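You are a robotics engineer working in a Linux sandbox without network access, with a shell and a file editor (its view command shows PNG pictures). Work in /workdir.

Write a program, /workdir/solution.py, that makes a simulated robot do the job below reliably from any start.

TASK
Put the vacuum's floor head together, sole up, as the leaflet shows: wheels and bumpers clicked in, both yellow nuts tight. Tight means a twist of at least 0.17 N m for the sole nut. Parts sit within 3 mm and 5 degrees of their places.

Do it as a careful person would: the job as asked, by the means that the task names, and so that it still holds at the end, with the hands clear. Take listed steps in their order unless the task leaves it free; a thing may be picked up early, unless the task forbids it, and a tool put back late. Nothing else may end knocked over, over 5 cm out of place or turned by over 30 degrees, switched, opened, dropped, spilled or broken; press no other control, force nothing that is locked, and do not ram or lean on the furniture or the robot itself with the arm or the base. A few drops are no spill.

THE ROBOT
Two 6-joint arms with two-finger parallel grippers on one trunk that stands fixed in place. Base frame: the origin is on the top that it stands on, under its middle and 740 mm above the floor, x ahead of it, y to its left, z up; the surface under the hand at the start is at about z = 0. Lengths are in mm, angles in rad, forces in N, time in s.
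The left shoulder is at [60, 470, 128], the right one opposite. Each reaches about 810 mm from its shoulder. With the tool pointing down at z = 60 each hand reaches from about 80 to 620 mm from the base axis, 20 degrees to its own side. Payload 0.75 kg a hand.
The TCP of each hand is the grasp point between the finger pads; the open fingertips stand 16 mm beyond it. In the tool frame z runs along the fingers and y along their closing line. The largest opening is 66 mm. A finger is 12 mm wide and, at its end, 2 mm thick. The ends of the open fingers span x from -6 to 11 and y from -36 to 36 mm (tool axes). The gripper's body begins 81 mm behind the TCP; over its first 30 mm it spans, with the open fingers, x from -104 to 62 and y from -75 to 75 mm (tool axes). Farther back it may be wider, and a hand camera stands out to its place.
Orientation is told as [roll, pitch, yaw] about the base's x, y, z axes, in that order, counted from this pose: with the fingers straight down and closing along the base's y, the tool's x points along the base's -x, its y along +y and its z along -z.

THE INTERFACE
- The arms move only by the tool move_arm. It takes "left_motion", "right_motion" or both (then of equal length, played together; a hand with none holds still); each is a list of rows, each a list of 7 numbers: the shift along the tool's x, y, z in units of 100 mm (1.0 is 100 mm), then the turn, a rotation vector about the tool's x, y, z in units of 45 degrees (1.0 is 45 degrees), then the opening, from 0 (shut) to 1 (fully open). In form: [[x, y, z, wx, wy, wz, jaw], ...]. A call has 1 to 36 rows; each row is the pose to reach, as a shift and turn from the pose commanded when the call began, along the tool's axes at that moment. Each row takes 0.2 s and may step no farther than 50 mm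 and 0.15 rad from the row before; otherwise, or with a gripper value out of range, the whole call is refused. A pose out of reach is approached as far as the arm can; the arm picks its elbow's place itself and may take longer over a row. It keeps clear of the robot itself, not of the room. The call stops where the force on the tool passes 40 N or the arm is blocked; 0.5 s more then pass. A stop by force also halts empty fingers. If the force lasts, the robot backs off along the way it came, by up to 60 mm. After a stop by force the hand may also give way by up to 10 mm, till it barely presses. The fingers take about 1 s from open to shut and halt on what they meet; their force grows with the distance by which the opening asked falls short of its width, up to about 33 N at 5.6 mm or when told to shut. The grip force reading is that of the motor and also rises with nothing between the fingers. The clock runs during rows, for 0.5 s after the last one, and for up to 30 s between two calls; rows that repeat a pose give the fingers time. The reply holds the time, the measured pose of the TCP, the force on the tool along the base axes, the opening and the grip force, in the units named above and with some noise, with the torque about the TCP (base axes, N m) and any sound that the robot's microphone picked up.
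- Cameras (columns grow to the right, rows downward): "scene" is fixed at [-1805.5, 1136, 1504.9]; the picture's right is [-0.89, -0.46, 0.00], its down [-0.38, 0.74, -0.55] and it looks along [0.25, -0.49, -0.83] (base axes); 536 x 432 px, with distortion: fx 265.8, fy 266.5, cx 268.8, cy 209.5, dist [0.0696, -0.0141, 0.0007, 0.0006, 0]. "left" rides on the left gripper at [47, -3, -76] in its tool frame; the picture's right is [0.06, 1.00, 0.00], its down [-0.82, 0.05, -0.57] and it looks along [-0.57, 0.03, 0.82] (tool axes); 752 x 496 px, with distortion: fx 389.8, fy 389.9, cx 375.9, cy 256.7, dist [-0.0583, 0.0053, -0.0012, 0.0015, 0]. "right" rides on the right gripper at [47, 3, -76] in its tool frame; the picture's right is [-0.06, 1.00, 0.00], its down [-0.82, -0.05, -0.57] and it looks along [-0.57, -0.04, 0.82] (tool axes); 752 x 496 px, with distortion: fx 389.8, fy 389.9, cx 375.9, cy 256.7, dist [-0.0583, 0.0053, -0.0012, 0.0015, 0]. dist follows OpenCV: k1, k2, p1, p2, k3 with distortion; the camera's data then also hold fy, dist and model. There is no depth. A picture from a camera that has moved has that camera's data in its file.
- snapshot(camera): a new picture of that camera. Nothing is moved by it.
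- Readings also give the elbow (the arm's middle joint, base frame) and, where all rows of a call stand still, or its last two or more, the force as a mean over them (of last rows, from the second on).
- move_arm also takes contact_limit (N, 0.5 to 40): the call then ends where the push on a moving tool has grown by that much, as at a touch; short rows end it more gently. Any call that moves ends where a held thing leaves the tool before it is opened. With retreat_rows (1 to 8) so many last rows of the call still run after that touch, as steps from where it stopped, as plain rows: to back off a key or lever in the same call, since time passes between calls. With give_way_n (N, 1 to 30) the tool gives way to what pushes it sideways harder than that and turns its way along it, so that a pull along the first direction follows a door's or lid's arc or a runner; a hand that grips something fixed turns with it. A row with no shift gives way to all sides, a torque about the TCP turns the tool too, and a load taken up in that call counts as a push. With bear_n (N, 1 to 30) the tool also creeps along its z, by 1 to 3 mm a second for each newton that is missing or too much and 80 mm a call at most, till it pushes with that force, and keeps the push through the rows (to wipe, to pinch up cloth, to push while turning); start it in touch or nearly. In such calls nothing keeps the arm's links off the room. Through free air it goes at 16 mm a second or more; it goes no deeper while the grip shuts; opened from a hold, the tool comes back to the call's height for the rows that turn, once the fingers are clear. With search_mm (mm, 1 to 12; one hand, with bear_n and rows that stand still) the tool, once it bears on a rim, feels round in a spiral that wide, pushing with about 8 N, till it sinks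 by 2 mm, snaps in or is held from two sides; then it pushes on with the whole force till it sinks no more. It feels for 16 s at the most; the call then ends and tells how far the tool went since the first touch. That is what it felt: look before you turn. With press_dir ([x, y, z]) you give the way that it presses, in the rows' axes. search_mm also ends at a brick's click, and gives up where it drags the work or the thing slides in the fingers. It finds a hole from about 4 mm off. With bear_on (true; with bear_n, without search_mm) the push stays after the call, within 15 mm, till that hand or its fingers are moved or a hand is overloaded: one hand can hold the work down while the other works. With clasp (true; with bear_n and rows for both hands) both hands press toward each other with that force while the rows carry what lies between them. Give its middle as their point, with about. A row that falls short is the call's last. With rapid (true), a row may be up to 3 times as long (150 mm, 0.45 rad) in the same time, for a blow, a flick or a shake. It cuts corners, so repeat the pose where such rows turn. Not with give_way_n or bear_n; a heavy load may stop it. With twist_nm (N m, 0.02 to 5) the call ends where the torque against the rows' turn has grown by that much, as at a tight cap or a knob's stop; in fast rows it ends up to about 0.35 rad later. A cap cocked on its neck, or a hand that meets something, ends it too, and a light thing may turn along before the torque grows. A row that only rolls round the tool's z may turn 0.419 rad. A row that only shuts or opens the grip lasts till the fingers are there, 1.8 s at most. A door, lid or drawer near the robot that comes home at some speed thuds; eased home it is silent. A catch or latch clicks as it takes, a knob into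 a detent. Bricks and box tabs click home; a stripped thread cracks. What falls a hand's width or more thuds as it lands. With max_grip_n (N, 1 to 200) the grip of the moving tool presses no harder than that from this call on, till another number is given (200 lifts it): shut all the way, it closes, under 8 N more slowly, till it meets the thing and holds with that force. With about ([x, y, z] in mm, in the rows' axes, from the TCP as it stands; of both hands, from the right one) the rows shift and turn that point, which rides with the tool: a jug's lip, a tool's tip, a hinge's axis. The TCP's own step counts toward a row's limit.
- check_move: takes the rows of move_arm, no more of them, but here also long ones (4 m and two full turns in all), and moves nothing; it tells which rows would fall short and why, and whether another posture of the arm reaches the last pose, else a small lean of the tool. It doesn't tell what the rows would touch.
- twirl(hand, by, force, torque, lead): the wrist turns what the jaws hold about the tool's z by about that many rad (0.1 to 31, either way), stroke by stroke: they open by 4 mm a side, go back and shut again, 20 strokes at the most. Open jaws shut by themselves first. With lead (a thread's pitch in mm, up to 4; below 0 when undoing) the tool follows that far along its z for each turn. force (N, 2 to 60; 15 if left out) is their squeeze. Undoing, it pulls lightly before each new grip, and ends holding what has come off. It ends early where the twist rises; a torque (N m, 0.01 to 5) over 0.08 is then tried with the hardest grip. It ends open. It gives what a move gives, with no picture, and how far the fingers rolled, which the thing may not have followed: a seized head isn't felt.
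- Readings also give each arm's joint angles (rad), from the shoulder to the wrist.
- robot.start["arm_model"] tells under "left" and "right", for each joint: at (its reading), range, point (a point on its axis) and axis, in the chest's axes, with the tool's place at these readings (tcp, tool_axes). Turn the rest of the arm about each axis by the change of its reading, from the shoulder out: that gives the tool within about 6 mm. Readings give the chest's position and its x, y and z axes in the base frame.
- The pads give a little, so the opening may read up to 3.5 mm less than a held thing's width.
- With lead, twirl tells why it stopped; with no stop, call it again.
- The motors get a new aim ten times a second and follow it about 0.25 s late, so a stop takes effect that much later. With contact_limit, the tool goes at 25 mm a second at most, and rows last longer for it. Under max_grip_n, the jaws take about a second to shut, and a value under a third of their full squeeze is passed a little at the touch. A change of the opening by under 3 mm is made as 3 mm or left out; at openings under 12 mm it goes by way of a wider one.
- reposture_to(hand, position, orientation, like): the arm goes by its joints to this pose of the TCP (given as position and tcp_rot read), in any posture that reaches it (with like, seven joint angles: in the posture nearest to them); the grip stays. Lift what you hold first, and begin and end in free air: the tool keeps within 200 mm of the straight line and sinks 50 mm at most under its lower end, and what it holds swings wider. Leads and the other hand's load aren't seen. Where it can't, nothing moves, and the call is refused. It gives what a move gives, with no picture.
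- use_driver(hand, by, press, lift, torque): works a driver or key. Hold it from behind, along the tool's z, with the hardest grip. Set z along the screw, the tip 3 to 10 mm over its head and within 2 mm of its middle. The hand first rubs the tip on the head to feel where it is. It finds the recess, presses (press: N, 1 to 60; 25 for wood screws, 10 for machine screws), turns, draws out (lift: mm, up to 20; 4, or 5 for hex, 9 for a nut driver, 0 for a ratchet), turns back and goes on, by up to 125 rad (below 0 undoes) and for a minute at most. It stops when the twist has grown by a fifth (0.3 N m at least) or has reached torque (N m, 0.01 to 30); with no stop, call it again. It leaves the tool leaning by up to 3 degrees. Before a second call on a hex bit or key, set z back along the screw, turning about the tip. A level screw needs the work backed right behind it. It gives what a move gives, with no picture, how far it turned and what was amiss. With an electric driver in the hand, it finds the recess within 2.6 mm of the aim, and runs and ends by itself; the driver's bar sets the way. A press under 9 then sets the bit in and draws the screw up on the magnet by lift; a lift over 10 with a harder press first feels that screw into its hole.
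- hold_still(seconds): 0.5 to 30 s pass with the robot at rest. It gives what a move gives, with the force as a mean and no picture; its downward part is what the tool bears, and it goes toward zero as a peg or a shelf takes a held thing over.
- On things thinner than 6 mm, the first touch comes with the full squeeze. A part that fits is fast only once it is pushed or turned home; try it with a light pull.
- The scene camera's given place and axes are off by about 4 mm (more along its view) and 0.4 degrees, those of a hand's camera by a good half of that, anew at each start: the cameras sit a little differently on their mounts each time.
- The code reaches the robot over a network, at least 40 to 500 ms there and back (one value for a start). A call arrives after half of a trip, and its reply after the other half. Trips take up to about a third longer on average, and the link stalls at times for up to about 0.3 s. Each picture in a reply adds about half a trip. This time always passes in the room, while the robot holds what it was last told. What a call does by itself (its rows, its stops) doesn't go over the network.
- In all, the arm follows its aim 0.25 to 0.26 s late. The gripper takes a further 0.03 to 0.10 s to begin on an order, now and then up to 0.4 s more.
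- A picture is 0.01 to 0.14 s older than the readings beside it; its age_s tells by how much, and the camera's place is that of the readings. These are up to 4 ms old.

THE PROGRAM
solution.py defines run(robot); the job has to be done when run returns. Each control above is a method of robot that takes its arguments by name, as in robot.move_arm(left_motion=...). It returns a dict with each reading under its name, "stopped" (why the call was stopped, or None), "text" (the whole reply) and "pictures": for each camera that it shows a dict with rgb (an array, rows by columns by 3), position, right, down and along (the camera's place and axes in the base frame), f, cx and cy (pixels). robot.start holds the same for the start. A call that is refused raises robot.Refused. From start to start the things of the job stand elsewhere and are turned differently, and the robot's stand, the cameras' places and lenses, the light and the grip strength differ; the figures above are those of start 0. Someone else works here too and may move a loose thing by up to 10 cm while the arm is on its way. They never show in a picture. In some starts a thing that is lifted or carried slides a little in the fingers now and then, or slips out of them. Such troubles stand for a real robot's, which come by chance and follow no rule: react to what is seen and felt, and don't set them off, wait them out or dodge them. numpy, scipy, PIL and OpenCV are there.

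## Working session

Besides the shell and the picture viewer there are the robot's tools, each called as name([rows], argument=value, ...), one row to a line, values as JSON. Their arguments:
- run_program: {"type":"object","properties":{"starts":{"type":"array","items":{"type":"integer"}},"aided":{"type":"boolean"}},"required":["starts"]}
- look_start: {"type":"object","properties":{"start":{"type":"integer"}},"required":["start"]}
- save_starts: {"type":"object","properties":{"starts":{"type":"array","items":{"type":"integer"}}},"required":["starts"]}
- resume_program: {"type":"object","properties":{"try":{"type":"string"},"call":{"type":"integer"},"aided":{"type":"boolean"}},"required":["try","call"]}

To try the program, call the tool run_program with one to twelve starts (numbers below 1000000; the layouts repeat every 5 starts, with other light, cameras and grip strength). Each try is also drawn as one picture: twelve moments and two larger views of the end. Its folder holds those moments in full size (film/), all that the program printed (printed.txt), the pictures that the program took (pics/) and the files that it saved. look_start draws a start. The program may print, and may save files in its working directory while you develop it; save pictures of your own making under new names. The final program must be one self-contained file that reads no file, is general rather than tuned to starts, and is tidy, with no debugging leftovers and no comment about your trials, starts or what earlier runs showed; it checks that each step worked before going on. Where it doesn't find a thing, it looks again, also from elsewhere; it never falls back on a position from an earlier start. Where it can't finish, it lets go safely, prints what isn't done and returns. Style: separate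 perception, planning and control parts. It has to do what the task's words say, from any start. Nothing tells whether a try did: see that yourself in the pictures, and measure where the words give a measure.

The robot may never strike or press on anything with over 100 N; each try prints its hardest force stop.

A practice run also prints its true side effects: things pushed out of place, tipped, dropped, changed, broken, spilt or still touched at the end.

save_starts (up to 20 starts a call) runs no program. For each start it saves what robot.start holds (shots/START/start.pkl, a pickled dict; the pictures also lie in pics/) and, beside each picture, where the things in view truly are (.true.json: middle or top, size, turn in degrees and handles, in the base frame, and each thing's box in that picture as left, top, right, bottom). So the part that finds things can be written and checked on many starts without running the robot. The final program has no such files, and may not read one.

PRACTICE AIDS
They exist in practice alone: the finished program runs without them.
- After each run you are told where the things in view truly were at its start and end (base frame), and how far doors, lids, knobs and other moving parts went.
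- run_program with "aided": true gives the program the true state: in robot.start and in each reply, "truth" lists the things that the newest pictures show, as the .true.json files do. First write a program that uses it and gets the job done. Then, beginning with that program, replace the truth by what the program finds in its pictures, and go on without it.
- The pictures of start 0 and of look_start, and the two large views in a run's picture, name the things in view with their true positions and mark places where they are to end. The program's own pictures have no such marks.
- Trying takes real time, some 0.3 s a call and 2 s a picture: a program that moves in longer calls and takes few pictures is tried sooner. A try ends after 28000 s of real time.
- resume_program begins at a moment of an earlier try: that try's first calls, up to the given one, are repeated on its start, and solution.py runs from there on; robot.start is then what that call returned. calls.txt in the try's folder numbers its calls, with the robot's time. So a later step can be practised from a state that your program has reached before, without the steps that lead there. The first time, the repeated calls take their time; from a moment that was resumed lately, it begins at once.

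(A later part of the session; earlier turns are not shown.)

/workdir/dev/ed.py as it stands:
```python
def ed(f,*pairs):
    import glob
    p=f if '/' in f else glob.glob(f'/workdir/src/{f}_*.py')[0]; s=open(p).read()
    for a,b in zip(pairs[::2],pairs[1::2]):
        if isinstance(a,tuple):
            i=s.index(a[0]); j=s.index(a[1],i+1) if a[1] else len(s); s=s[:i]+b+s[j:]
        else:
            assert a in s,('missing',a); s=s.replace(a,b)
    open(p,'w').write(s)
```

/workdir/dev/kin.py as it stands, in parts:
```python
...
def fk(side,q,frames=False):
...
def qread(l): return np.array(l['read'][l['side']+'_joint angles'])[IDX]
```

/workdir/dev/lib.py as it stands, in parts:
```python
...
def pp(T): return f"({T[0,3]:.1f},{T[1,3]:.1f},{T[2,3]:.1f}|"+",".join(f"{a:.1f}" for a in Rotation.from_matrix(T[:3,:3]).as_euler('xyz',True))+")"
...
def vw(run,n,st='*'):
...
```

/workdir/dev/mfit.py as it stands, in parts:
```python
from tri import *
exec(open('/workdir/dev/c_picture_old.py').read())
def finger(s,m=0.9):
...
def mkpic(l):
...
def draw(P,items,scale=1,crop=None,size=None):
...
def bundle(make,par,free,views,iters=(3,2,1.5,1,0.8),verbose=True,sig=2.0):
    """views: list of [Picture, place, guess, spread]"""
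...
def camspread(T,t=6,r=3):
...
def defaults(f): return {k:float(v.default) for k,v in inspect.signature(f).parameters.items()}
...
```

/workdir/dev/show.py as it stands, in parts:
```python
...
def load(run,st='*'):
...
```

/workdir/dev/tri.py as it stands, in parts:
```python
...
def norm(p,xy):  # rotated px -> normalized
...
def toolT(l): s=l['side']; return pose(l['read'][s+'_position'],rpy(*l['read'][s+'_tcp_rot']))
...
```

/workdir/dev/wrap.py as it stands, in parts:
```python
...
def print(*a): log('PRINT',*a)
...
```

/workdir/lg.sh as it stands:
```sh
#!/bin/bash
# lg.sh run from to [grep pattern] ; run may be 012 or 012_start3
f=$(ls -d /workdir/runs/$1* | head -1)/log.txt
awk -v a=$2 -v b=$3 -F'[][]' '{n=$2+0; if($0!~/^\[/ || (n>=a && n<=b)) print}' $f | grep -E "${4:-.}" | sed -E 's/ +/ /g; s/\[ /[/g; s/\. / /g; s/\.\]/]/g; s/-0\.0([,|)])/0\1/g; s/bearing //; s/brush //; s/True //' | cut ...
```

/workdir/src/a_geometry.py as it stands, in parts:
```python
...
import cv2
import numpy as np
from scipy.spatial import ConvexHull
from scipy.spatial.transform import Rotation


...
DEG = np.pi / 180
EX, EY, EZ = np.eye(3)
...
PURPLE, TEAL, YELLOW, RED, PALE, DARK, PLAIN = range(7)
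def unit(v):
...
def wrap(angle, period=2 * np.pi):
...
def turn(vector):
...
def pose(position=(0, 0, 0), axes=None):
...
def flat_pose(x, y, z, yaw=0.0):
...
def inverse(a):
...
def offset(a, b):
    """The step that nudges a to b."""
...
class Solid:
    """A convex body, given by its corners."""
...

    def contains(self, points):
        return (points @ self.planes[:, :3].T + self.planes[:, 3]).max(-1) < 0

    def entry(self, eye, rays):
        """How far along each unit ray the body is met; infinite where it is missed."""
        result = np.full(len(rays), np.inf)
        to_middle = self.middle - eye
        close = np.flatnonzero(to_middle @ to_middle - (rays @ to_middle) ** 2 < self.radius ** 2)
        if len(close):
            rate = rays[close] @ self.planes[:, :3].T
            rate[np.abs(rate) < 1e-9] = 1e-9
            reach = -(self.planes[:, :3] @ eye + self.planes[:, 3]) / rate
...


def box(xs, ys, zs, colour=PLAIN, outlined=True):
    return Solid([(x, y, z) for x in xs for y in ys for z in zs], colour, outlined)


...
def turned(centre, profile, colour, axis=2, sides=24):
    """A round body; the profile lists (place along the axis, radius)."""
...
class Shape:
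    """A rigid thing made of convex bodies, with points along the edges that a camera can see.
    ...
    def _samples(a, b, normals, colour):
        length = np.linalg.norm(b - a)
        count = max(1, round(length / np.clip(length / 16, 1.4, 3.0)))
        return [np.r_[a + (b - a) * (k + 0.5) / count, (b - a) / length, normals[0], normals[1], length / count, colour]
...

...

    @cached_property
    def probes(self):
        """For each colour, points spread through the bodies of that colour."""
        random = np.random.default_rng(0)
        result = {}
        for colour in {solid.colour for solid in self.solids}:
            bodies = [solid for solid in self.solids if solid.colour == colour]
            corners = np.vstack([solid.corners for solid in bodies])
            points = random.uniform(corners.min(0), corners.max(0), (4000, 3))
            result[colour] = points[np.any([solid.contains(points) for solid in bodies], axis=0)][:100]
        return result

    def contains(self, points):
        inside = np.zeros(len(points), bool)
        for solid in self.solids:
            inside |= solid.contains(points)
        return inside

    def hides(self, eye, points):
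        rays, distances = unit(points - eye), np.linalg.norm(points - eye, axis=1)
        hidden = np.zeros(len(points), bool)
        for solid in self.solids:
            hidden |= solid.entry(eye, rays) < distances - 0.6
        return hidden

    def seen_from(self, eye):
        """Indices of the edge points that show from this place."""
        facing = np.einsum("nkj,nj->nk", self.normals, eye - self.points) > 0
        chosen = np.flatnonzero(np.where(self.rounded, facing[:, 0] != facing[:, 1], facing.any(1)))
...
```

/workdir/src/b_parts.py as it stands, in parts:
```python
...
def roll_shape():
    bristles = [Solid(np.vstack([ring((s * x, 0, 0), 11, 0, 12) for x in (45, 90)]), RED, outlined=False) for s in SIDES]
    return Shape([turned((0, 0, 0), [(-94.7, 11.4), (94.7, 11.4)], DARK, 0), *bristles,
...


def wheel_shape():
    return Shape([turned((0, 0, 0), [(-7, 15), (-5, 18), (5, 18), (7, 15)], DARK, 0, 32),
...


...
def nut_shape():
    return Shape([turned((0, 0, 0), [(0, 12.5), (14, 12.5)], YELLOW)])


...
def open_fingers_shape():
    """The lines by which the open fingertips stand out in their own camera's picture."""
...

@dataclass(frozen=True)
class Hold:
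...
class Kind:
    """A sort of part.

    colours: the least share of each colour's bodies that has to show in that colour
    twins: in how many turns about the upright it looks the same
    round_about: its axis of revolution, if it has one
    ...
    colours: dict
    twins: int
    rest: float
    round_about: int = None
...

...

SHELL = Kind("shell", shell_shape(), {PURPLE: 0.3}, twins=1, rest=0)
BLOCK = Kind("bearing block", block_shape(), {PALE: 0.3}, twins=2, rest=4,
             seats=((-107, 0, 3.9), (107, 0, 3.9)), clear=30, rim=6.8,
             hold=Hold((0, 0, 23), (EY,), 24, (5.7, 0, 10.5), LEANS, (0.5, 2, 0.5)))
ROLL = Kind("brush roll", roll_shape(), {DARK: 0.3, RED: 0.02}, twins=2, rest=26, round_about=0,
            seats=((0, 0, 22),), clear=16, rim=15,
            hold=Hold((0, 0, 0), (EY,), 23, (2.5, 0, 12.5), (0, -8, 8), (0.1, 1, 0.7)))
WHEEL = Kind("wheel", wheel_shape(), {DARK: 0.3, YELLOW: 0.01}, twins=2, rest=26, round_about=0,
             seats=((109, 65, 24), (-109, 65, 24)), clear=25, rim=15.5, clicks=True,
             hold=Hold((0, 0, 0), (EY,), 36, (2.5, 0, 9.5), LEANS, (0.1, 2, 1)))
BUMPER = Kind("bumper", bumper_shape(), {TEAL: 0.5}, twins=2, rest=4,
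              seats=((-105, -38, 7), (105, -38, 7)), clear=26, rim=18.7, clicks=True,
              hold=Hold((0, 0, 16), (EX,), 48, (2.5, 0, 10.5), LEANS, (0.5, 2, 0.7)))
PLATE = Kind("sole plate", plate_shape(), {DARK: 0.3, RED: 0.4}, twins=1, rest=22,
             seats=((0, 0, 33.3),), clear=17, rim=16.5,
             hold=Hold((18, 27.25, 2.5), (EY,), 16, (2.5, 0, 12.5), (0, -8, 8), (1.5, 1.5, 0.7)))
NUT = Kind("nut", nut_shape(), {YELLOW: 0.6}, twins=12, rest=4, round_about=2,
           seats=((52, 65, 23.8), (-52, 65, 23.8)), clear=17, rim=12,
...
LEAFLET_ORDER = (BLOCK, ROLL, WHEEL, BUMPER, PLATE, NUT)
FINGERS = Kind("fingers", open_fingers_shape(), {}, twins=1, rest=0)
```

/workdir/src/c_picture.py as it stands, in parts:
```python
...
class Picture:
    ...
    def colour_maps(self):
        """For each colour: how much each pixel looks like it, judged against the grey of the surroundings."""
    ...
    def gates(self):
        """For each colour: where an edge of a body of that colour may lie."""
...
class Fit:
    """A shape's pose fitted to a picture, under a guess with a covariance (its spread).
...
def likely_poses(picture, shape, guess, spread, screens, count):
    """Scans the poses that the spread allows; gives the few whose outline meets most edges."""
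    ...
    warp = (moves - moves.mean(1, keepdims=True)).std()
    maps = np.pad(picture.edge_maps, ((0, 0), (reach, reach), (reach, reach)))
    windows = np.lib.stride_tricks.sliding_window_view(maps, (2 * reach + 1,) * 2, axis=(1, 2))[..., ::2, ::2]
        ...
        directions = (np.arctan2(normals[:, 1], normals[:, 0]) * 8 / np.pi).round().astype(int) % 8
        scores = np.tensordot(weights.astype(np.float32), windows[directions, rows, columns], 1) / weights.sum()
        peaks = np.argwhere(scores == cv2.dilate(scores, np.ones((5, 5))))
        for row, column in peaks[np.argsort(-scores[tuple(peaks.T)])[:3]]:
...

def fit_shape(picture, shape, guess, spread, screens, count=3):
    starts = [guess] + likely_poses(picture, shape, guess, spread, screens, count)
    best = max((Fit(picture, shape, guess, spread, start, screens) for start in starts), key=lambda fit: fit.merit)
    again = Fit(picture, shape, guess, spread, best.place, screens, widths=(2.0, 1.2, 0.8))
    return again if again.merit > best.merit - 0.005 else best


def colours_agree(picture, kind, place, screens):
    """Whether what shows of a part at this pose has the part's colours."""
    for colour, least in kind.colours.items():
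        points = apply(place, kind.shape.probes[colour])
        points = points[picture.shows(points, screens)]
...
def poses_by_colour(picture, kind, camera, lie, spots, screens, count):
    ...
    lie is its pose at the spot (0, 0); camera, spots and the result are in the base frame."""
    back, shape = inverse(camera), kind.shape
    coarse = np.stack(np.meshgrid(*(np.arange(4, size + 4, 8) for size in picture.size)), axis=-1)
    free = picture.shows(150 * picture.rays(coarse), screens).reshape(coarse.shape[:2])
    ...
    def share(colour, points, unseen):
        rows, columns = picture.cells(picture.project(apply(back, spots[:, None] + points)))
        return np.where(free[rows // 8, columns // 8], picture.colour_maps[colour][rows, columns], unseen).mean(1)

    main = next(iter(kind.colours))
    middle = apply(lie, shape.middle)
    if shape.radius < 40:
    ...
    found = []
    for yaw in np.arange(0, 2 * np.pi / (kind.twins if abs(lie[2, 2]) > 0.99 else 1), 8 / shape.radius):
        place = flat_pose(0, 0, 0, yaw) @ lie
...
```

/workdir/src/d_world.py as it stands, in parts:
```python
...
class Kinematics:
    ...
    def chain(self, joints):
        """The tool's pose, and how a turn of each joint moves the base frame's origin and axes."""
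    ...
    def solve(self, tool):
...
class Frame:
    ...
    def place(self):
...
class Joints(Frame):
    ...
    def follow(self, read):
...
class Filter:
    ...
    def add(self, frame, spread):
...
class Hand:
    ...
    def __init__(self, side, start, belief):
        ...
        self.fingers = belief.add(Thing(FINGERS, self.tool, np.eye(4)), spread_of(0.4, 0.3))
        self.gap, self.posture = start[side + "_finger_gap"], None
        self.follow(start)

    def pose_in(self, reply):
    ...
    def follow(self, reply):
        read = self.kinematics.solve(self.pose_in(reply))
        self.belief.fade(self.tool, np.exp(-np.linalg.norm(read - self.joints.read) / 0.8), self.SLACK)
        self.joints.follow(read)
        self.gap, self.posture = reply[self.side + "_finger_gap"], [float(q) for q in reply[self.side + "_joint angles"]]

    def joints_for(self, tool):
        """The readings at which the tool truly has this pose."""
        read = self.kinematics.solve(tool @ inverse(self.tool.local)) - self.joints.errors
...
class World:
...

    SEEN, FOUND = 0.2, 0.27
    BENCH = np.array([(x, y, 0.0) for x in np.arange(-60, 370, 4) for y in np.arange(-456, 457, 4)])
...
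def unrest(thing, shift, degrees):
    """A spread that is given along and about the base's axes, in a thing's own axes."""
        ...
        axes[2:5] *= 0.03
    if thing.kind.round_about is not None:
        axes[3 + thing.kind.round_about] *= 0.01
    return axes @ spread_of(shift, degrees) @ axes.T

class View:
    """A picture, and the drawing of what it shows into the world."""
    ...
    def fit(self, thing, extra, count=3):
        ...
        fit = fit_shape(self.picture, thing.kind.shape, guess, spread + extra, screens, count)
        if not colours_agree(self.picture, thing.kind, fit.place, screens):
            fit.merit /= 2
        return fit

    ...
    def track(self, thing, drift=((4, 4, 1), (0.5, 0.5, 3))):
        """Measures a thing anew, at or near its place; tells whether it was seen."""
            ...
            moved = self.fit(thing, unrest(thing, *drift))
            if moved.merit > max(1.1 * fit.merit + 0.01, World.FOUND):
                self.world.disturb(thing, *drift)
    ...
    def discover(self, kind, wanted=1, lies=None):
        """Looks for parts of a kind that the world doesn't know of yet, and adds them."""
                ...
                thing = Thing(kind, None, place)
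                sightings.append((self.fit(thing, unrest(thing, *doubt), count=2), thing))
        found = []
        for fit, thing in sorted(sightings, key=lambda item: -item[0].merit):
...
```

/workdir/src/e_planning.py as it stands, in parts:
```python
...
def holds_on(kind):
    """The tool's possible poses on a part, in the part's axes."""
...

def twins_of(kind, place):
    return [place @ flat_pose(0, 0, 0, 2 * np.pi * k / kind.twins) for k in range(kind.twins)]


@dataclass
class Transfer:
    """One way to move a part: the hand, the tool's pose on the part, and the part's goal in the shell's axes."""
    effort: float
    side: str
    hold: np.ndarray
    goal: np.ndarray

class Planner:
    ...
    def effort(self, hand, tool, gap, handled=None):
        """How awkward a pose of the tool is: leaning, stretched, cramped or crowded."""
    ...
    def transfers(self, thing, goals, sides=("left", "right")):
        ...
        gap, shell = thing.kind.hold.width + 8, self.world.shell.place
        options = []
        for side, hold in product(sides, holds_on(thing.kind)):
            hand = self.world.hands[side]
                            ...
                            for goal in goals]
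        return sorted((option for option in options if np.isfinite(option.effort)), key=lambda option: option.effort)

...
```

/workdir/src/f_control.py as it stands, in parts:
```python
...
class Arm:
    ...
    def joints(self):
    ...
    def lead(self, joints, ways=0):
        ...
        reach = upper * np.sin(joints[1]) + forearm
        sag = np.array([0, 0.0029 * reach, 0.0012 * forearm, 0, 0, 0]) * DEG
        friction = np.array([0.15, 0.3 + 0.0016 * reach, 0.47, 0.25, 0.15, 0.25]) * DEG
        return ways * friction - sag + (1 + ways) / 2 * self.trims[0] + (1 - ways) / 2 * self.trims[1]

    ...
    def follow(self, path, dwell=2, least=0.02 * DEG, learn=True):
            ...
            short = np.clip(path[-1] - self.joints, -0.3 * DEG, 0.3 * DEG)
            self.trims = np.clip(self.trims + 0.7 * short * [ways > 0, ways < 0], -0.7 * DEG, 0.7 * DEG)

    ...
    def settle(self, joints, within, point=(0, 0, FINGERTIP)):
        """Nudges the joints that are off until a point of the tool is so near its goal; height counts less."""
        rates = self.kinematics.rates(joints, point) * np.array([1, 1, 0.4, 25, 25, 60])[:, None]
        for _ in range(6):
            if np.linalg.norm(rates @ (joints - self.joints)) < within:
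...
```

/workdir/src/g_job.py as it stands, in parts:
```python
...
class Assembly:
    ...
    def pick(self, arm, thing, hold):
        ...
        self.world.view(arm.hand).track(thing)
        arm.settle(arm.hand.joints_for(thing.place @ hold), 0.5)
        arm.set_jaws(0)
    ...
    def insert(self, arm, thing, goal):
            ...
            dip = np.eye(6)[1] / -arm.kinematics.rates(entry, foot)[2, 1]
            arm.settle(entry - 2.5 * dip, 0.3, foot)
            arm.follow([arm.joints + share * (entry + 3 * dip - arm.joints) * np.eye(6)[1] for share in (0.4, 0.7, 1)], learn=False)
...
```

View /workdir/v/a.png

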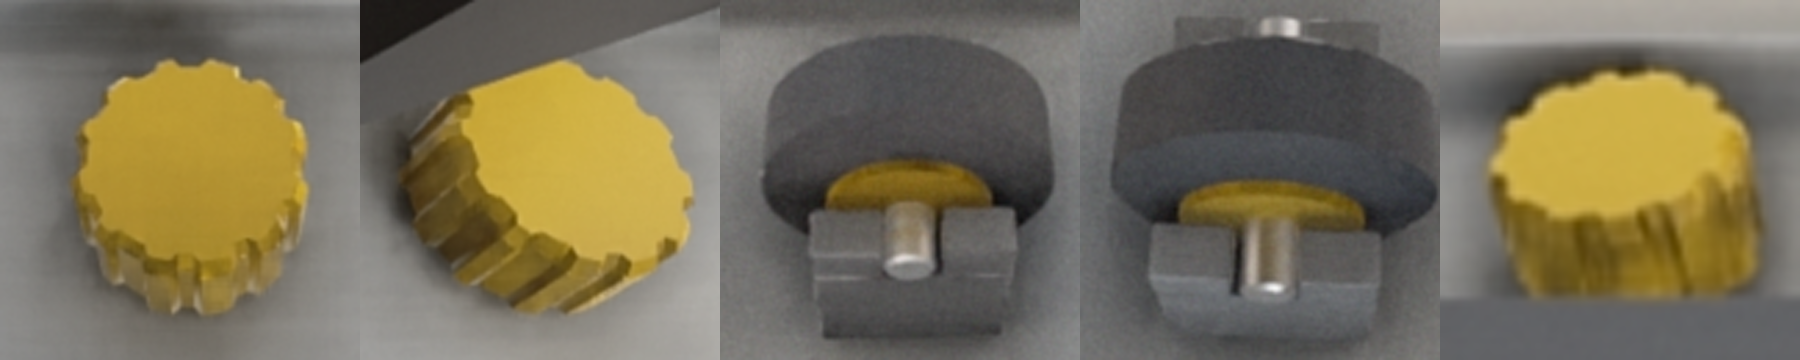

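```bash
cd /workdir && cat > /tmp/t7.py <<'E'
import sys; sys.path.insert(0,'/workdir/dev')
from mfit import *
from kin import fk,qread
def wh(R=18,w=7.5,hr=10,hw=8.7,ar=3,al=16):
    return [turned((0,0,0),[(-w,R),(w,R)],0,32),turned((0,0,0),[(-hw,hr),(hw,hr)],0),turned((0,0,0),[(-al,ar),(al,ar)],0,16)],[]
def nt(r=12.8,h=14,c=1.2,rt=11.8,rg=11.3,rgt=10.6,w=2.0):
    S=[turned((0,0,0),[(0,rg),(h-c,rg),(h,rgt)])]
    for k in range(12): S.append(Solid(np.array([(x,y,z) for y in(-w,w) for x,z in[(8,0),(r,0),(r,h-c),(rt,h),(8,h)]])@turn(EZ*k*30*DEG).T))
    return S,[]
L=load(5); ims=[]
print([(t['name'],t['size']) for t in L[29]['truth']+L[16]['truth'] if t['name'] in('rear wheel','sole nut')][1:3])
def cam(l,P):
    if l['side']=='left': return fk('left',qread(l)+np.array([.96,.75,-.77,-2.35,.47,4.27])*DEG)@pose((-.8,-1.8,1.6))@inverse(toolT(l))@P.cam
    return fk('right',qread(l)+np.array([.72,.78,-.36,-2.47,.48,.84])*DEG)@pose((-2.7,-2.6,0))@inverse(toolT(l))@P.cam
for make,items in ((wh,[(i,flat_pose(180.6,320.7,26,93*DEG)) for i in (29,30,31,32)]+[(31,flat_pose(116,318,26,93*DEG))]),(nt,[(16,flat_pose(223,-338,4)),(16,flat_pose(143,-338.5,4)),(17,flat_pose(223,-338,4)),(18,flat_pose(223,-338,4)),(19,flat_pose(143,-338.5,4))])):
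    V=[]; sh=Shape(*make())
    for i,T in items:
        P=mkpic(L[i]); g=inverse(cam(L[i],P))@T; S=camspread(g,1.2,.3)+np.diag([1,1,0,0,0,(3*DEG)**2])
        f=max((fit_shape(P,sh,g@flat_pose(0,0,0,a*DEG),S,count=3) for a in ((0,) if make is wh else (0,7,15,22))),key=lambda f:f.match); print(round(f.match,2),offset(g,f.place)/np.repeat((1,DEG),3))
        if f.match>.2: V.append([P,f.place,g,S])
    par=bundle(make,defaults(make),list(defaults(make)),V,iters=(2,1.5,1,.8,.8),sig=.6)
    ims+=[draw(V[i][0],[(Shape(*make(**par)),V[i][1])],2.6,True,(360,360)) for i in (0,1)]
cv2.imwrite('/workdir/v/a.png',np.hstack(ims))
E
python3 /tmp/t7.py
```

```text
[('rear wheel', [32.0, 36.0, 36.0]), ('sole nut', [25.0, 25.0, 14.0])]
0.33 [ 0.54 -0.11 -0.92 -0.01 -0.06 -1.1 ]
0.49 [-1.14  0.18 -1.22  0.    0.08 -0.46]
0.35 [ 1.22 -0.33 -0.1  -0.01 -0.12  0.34]
0.29 [-0.9   1.87 -0.2   0.04 -0.07 -1.76]
0.34 [-3.1  -0.31  0.61  0.03  0.01  0.81]
R=17.52(0.11), w=7.24(0.07), hr=9.55(0.18), hw=8.79(0.10), ar=2.19(0.08), al=16.12(0.16)
match [0.34 0.52 0.33 0.44 0.37]
0.31 [ 0.62 -0.98 -2.52 -0.03 -0.13 16.91]
0.34 [ 0.58 -1.24 -0.96 -0.02 -0.15  4.55]
0.26 [ 0.06 -0.31 -2.55 -0.01 -0.1  17.32]
0.34 [ 1.39  0.18 -3.28 -0.03 -0.   14.22]
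0.3 [-3.    0.   -0.82  0.04  0.16 15.  ]
r=12.27(0.08), h=13.14(0.23), c=2.34(0.38), rt=11.25(0.09), rg=11.57(0.21), rgt=11.08(0.10), w=2.41(0.07)
match [0.31 0.36 0.25 0.37 0.29]
```

View /workdir/v/a.png

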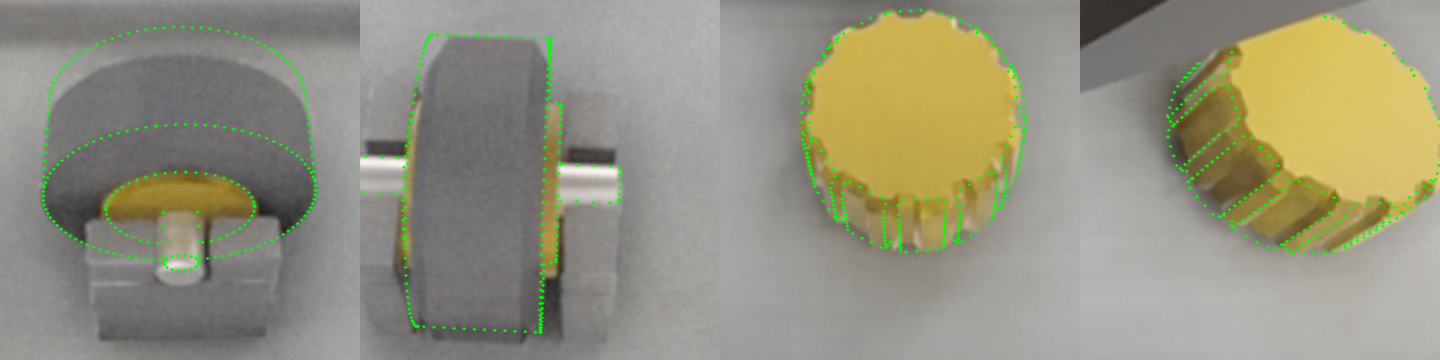

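```bash
cd /workdir && python3 - <<'E'
exec(open('/workdir/dev/ed.py').read())
ed('b',('    bristles = [Solid','def wheel_shape'),'''    tuft = box((-1.4, 1.4), (-1.4, 1.4), (11.3, 16.7)).corners
    tufts = [Solid((tuft + 4.02 * k * EX) @ turn(EX * (90 * row - 9 + 3.66 * abs(k)) * DEG).T, (RED, PLAIN)[row % 2])
             for row in range(4) for k in range(-22, 23)]
    return Shape([turned((0, 0, 0), [(-94.2, 11.5), (94.2, 11.5)], DARK, 0),
                  turned((0, 0, 0), [(-111.8, 4), (111.8, 4)], PLAIN, 0, 16), *tufts])


''',"[(0, 12.5), (14, 12.5)]","[(0, 12.5), (14, 11.9)]",
"    twins: in how","    crispness: the share of its outline that usually shows as edges\n    twins: in how","    twins: int\n","    crispness: float\n    twins: int\n",
"{PURPLE: 0.3},","{PURPLE: 0.3}, crispness=0.5,","{PALE: 0.3},","{PALE: 0.2}, crispness=0.45,","{DARK: 0.3, RED: 0.02},","{DARK: 0.3, RED: 0.2}, crispness=0.36,",
"YELLOW: 0.01},","YELLOW: 0.01}, crispness=0.32,","{TEAL: 0.5},","{TEAL: 0.5}, crispness=0.52,","RED: 0.4},","RED: 0.4}, crispness=0.5,","{YELLOW: 0.6},","{YELLOW: 0.6}, crispness=0.32,")
ed('a',"np.clip(length / 16, 1.4, 3.0)","np.clip(length / 16, 2.0, 3.0)")
ed('c',('    maps = np.pad(picture.edge_maps','    found = []'),'''    edges, gates = (sliding_window_view(np.pad(maps, ((0, 0), (reach, reach), (reach, reach))),
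                                        (2 * reach + 1,) * 2, axis=(1, 2))[..., ::2, ::2]
                    for maps in (picture.edge_maps, picture.gates))
''',"        scores = np.tensordot(weights.astype(np.float32), windows[directions, rows, columns], 1) / weights.sum()\n",
'''        votes = (edges[directions, rows, columns] + 0.2) * gates[outline.colours[some], rows, columns]
        scores = np.tensordot((weights / weights.sum()).astype(np.float32), votes, 1)
''',"        return np.where(free[rows // 8, columns // 8], picture.colour_maps[colour][rows, columns], unseen).mean(1)","        likeness = picture.colour_maps[colour] if colour == main else picture.gates[colour] - 0.1\n        return np.where(free[rows // 8, columns // 8], likeness[rows, columns], unseen).mean(1)",
"    main = next(iter(kind.colours))\n","","    back, shape = inverse(camera), kind.shape\n","    back, shape, main = inverse(camera), kind.shape, next(iter(kind.colours))\n",
"(kind.twins if abs(lie[2, 2]) > 0.99 else 1)","(kind.twins if lie[2, 2] > 0.99 and kind is not ROLL else 1)")
ed('a',"import numpy as np\n","import numpy as np\nfrom numpy.lib.stride_tricks import sliding_window_view\n")
ed('d',"SEEN, FOUND = 0.2, 0.27","SEEN, FOUND = 0.45, 0.68","""    if thing.kind.round_about is not None:
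        axes[3 + thing.kind.round_about] *= 0.01
""","",
"""        if not colours_agree(self.picture, thing.kind, fit.place, screens):
            fit.merit /= 2
""","""        fit.merit *= (1 if colours_agree(self.picture, thing.kind, fit.place, screens) else 0.5) / thing.kind.crispness
""","1.1 * fit.merit + 0.01","1.1 * fit.merit + 0.02",
"""                sightings.append((self.fit(thing, unrest(thing, *doubt), count=2), thing))
""","""                fit = self.fit(thing, unrest(thing, *doubt), count=2)
                sightings.append((fit, thing))
""",
"""        self.gap, self.posture = start[side + "_finger_gap"], None
""","""        model = start["arm_model"][side]
        at = self.kinematics.solve(pose(np.add(model["tcp"], np.round(start["chest position"])), np.transpose(model["tool_axes"])))
        self.senses = np.sign((np.delete(model["axis"], 2, 0) * self.kinematics.chain(at)[1][3:].T).sum(1))
        self.zeros = at - self.senses * np.delete(model["at"], 2)
""","""        read = self.kinematics.solve(self.pose_in(reply))
""","""        self.gap, self.posture = reply[self.side + "_finger_gap"], [float(q) for q in reply[self.side + "_joint angles"]]
        read = self.zeros + self.senses * np.delete(self.posture, 2)
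        read += 0.3 * np.clip(wrap(self.kinematics.solve(self.pose_in(reply)) - read), -0.15 * DEG, 0.15 * DEG)
""","""        self.joints.follow(read)
        self.gap, self.posture = reply[self.side + "_finger_gap"], [float(q) for q in reply[self.side + "_joint angles"]]
""","""        self.joints.follow(read)
""")
ed('b','FINGERS = Kind("fingers", open_fingers_shape(), {},','FINGERS = Kind("fingers", open_fingers_shape(), {}, crispness=0.7,')
ed('c',("def fit_shape","def colours_agree"),'''def fit_shape(picture, shape, guess, spread, screens, count=3):
    """The best fit within the spread: a wide scan, then a narrow one round its result."""
    best = Fit(picture, shape, guess, spread, guess, screens)
    for scale, tries in ((1, count), (0.15, 2)):
        starts = likely_poses(picture, shape, guess if scale == 1 else best.place, scale * spread, screens, tries)
        best = max([best] + [Fit(picture, shape, guess, spread, start, screens) for start in starts], key=lambda fit: fit.merit)
    again = Fit(picture, shape, guess, spread, best.place, screens, widths=(1.5, 1.0, 0.8))
    return again if again.merit > best.merit - 0.005 else best


''')
ed('e',("def twins_of","@dataclass"),'''def twins_of(kind, place):
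    return [place @ flat_pose(0, 0, 0, 2 * np.pi * k / kind.twins) for k in range(kind.twins)]


def spin_of(thing):
    """How far a wheel or the roll is turned about its axle, which matters neither to holds nor to seats."""
    up = thing.place[2, :3]
    return pose(axes=turn(EX * np.arctan2(up[1], up[2]) * (thing.kind.round_about == 0)))


''',("        options = []\n        for side, hold","        return sorted((option"),'''        spin, options = spin_of(thing), []
        for side, hold in product(sides, [inverse(spin) @ hold for hold in holds_on(thing.kind)]):
            hand = self.world.hands[side]
            taking = self.effort(hand, thing.place @ hold, gap, thing)
            if np.isfinite(taking):
                options += [Transfer(taking + self.effort(hand, shell @ goal @ hold, gap, thing), side, hold, goal)
                            for goal in np.array(goals) @ spin]
''')
ed('f',("        sag = np","        return ways"),'''        lean = np.sin(joints[1] + joints[2] + joints[4])
        sag = np.array([0, 0.0029 * reach, 0.0012 * forearm, 0, 0.6 * lean, 0]) * DEG
        friction = np.array([0.12, 0.12 + 0.0022 * reach, 0.35, 0.14, 0.12, 0.13]) * DEG
''',"self.trims + 0.7 * short","self.trims + 0.25 * short","for _ in range(6):","for _ in range(10):")
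ed('g',"arm.settle(entry - 2.5 * dip, 0.3, foot)","arm.settle(entry - 2.5 * dip, 0.4, foot)","thing.place @ hold), 0.5)","thing.place @ hold), 0.7)")
E
cat > /tmp/t5.py <<'E'
exec(open('/workdir/dev/lib.py').read())
of=View.fit
def f(s,t,e,count=3):
    r=of(s,t,e,count); M.append(round(r.merit,2)); return r
View.fit=f
for n in (32,35,38,135,13):
    v=vw(10,n); v.track(v.world.shell) if (M:=[]) is not None else 0; v.world.things=[x for x in v.world.things if x.kind is not ROLL]; M=[]; t0=time.time()
    print([pp(t.place) for t in v.discover(ROLL)],np.array(M),round(time.time()-t0,1))
E
time python3 /tmp/t5.py; python3 build.py --stop "nut+"
```

```text
['(139.5,233.3,25.1|0.6,0.2,2.6)'] [0.88 0.5  0.35 0.35 0.16 0.09] 10.1
['(140.6,234.0,25.4|0.5,0.4,2.3)'] [0.35 0.32 1.2  0.02 0.06 0.04] 9.2
['(139.5,234.4,25.5|0.6,0.0,2.6)'] [0.24 1.04 1.16 0.08 0.07 0.06] 9.6
['(140.0,234.8,25.3|-0.1,0.3,2.4)'] [0.43 0.26 1.4  0.08 0.16 0.08] 10.5
[] [0.2  0.21 0.19 0.09 0.09 0.11] 9.7
real	0m54.554s
user	0m55.337s
sys	0m1.166s
```

```bash
cd /workdir && python3 - <<'E'
exec(open('/workdir/dev/ed.py').read())
ed('a',("\n    def entry(self","def box("),"\n\n",
("    def contains(self, points):\n        inside","    def seen_from"),'''    @cached_property
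    def _batches(self):
        """The bodies' middles, radii and planes, stacked by their number of faces."""
        groups = [[solid for solid in self.solids if len(solid.planes) == count]
                  for count in {len(solid.planes) for solid in self.solids}]
        return [[np.array([getattr(solid, name) for solid in group]) for name in ("middle", "radius", "planes")]
                for group in groups]

    def contains(self, points):
        inside = np.zeros(len(points), bool)
        for middles, radii, planes in self._batches:
            which, body = np.nonzero(cdist(points, middles) < radii)
            heights = np.einsum("nkj,nj->nk", planes[body, :, :3], points[which]) + planes[body, :, 3]
            inside[which[(heights < 0).all(1)]] = True
        return inside

    def hides(self, eye, points):
        rays, distances = unit(points - eye), np.linalg.norm(points - eye, axis=1)
        hidden = np.zeros(len(points), bool)
        for middles, radii, planes in self._batches:
            which, body = np.nonzero((rays @ (middles - eye).T) ** 2 > ((middles - eye) ** 2).sum(1) - radii ** 2)
            rate = np.einsum("nkj,nj->nk", planes[body, :, :3], rays[which]) + 1e-12
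            reach = -(planes[..., :3] @ eye + planes[..., 3])[body] / rate
            enter, leave = np.where(rate < 0, reach, 0).max(1), np.where(rate > 0, reach, np.inf).min(1)
            hidden[which[(leave - enter > 0.05) & (enter < distances[which] - 0.6)]] = True
        return hidden

''',"from scipy.spatial import ConvexHull\n","from scipy.spatial import ConvexHull\nfrom scipy.spatial.distance import cdist\n")
E
sed -i 's/(32,35,38,135,13)/(32,35)/' /tmp/t5.py; python3 -m cProfile -s tottime /tmp/t5.py | head -16 | cut -c1-150; python3 build.py --stop "nut+"
```

```text
['(139.5,233.3,25.1|0.6,0.2,2.6)'] [0.88 0.5  0.35 0.35 0.16 0.09] 9.5
['(140.6,234.0,25.4|0.5,0.4,2.3)'] [0.35 0.32 1.2  0.02 0.06 0.04] 9.2
         3153003 function calls (3138030 primitive calls) in 21.261 seconds

   Ordered by: internal time

   ncalls  tottime  percall  cumtime  percall filename:lineno(function)
     9617    5.157    0.001    5.856    0.001 c_picture.py:26(project)
      354    4.509    0.013   12.793    0.036 c_picture.py:238(share)
    13252    2.252    0.000    2.257    0.000 a_geometry.py:56(apply)
    80101    1.061    0.000    1.061    0.000 {method 'reduce' of 'numpy.ufunc' objects}
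     1528    1.031    0.001    2.199    0.001 a_geometry.py:196(hides)
    15925    0.644    0.000    0.661    0.000 _methods.py:98(_clip)
       32    0.604    0.019    1.800    0.056 c_picture.py:173(likely_poses)
   218692    0.443    0.000    0.443    0.000 {built-in method numpy.array}
     5102    0.382    0.000    0.382    0.000 {built-in method numpy._core._multiarray_umath.c_einsum}
```

run_program(starts=[0], aided=true)

```text
start 0: the program ran to its end; ended at 311 s after 136 calls; force stops 0; side effects: head brush is still touched; picture: runs/012_start0/film.png
truly, at the start (base frame, mm): floor head shell middle [162.0, -5.0, 18.0], turned -88.0 degrees; brush roll middle [141.0, 234.0, 26.0], turned 3.0 degrees; sole plate middle [164.0, -252.0, 19.0], turned 0.0 degrees; rubber bumper middle [247.0, 318.0, 16.0], turned -87.0 degrees; floor head leaflet middle [464.0, 52.0, 133.0], turned -85.0 degrees; yellow tea towel middle [454.0, 401.0, 28.0], its own corners [[438.0, 371.0, 1.0], [396.0, 317.0, 8.0], [480.0, 339.0, 1.0], [473.0, 569.0, 1.0]], 21% lying open; sole plate tray middle [164.0, -271.0, 11.0], turned -90.0 degrees; brush roll tray middle [139.0, 278.0, 15.0], turned -87.0 degrees; orange t-shirt middle [424.0, -354.0, 35.0], its own corners (two of the hem, then the upper outer ends) [[322.0, -374.0, 2.0], [415.0, -390.0, 2.0], [498.0, -423.0, 3.0], [388.0, -259.0, 1.0]], the middle of its top edge [527.0, -322.0, 9.0], 23% lying open
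truly, at the end (base frame, mm): floor head shell middle [162.0, -6.0, 18.0], turned -88.0 degrees; bearing block middle [130.0, -114.0, 19.0], turned 92.0 degrees; brush roll middle [141.0, 234.0, 26.0], turned 3.0 degrees; sole plate middle [164.0, -252.0, 19.0], turned 0.0 degrees; rear wheel middle [116.0, 317.0, 26.0], turned -87.0 degrees; rear wheel middle [181.0, 320.0, 26.0], turned -87.0 degrees; sole nut middle [224.0, -339.0, 11.0], turned 90.0 degrees; rubber bumper middle [247.0, 318.0, 16.0], turned -87.0 degrees; brush roll tray middle [139.0, 278.0, 15.0], turned -87.0 degrees; sole plate tray middle [164.0, -271.0, 11.0], turned -90.0 degrees; orange t-shirt middle [424.0, -354.0, 35.0], its own corners (two of the hem, then the upper outer ends) [[322.0, -374.0, 2.0], [415.0, -390.0, 2.0], [498.0, -423.0, 3.0], [388.0, -259.0, 1.0]], the middle of its top edge [527.0, -322.0, 9.0], 23% lying open; yellow tea towel middle [454.0, 401.0, 28.0], its own corners [[438.0, 371.0, 1.0], [396.0, 317.0, 8.0], [480.0, 339.0, 1.0], [473.0, 569.0, 1.0]], 21% lying open; floor head leaflet middle [464.0, 52.0, 133.0], turned -85.0 degrees; roller tray middle [363.0, 117.0, -314.0], turned -90.0 degrees
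ild()
                   ~~~~~~~~~^^
  File "solution.py", line 1387, in build
    self.fit(kind, seat)
    ~~~~~~~~^^^^^^^^^^^^
  File "solution.py", line 1433, in <lambda>
    old=getattr(cls,name); setattr(cls,name,lambda s,*a,**k:f(old,s,*a,**k))
                                                            ~^^^^^^^^^^^^^^
  File "solution.py", line 1467, in _
    return old(s,kind,seat,*a,**k)
  File "solution.py", line 1375, in fit
    self.pick(arm, thing, option.hold)
    ~~~~~~~~~^^^^^^^^^^^^^^^^^^^^^^^^^
  File "solution.py", line 1295, in pick
    raise Mishap(f"the grip on the {kind.name} closed to {arm.hand.gap} mm")
<run_path>.Mishap: the grip on the brush roll closed to 29.7 mm
```

```bash
cd /workdir && ./lg.sh 012 0 999 "PRINT|===|choose|Mishap|END|check|Error|REFUSED"
```

```text
[38] === FIT block (-107, 0, 3.9) real 161s [-0.93 0.74 -0.73 2.17 0.49 -4.26] [0.73 0.78 -0.33 -2.44 0.44 0.84]
[40] choose block [0.01 0.49 1.15 3.73 5.67 6.75] ('left', np.float64(0.01), '(-5.7,0.0,33.5|180.0,0.0,0.0)', '(-107.0,0.0,3.9|0.0,0.0,180.0)')
[66] PRINT entry 0 -2.5
[67] PRINT down [-0 -0.2 0.4]
[69] PRINT pushed 4 [-0.1 0.2 0.1]
[73] PRINT RESULT block [0.2 0.1 -0.1 -0 -0.1 -0 ]
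[73] === FIT block (107, 0, 3.9) real 217s [-0.9 0.75 -0.75 2.21 0.47 -4.22] [0.69 0.79 -0.34 -2.44 0.44 0.84]
[75] choose block [0.55 0.58 0.61 0.79 0.97 1.09] ('left', np.float64(0.55), '(-7.1,0.0,32.6|180.0,-8.0,0.0)', '(0.0,150.0,0.0|0.0,0.0,0.0)')
[96] choose block [0.01 0.22 0.23 0.75 2.9 4.02] ('right', np.float64(0.01), '(-5.7,0.0,33.5|180.0,0.0,0.0)', '(107.0,0.0,3.9|0.0,0.0,0.0)')
[118] PRINT entry 0 -1.8
[119] PRINT down [-0.1 -0.3 0.9]
[121] PRINT pushed 4 [0.1 0.1 0.7]
[125] PRINT RESULT block [-0.4 0.4 0.2 0.4 -0.1 -0.3]
[125] === FIT roll (0, 0, 22) real 309s [-0.96 0.72 -0.71 2.24 0.43 -4.27] [0.69 0.77 -0.37 -2.43 0.47 0.83]
[129] choose roll [0.04 0.11 0.26 0.28 0.3 0.37] ('left', np.float64(0.04), '(2.5,0.1,12.5|-179.6,0.0,180.0)', '(0.0,0.0,22.0|0.4,0.0,0.0)')
 raise Mishap(f"the grip on the {kind.name} closed to {arm.hand.gap} mm")
<run_path>.Mishap: the grip on the roll closed to 29.7 mm
[136] END real 327s cpu 86s
```

```bash
cd /workdir && ls && wc -l src/*.py dev/*.py build.py
```

```text
build.py
dev
lg.sh
ov.py
pics
runs
shots
solution.py
src
start0
v
   213 src/a_geometry.py
   157 src/b_parts.py
   269 src/c_picture.py
   305 src/d_world.py
   159 src/e_planning.py
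   123 src/f_control.py
   165 src/g_job.py
   184 dev/a_geometry.py
    41 dev/base.py
    36 dev/base2.py
   177 dev/c_picture_old.py
    23 dev/e1.py
    66 dev/e2.py
    19 dev/e3.py
    31 dev/e4.py
     9 dev/ed.py
    15 dev/fr.py
    20 dev/kin.py
    21 dev/lib.py
    95 dev/mfit.py
    11 dev/mont.py
    16 dev/show.py
    17 dev/tri.py
    90 dev/wrap.py
     9 build.py
  2271 total
```

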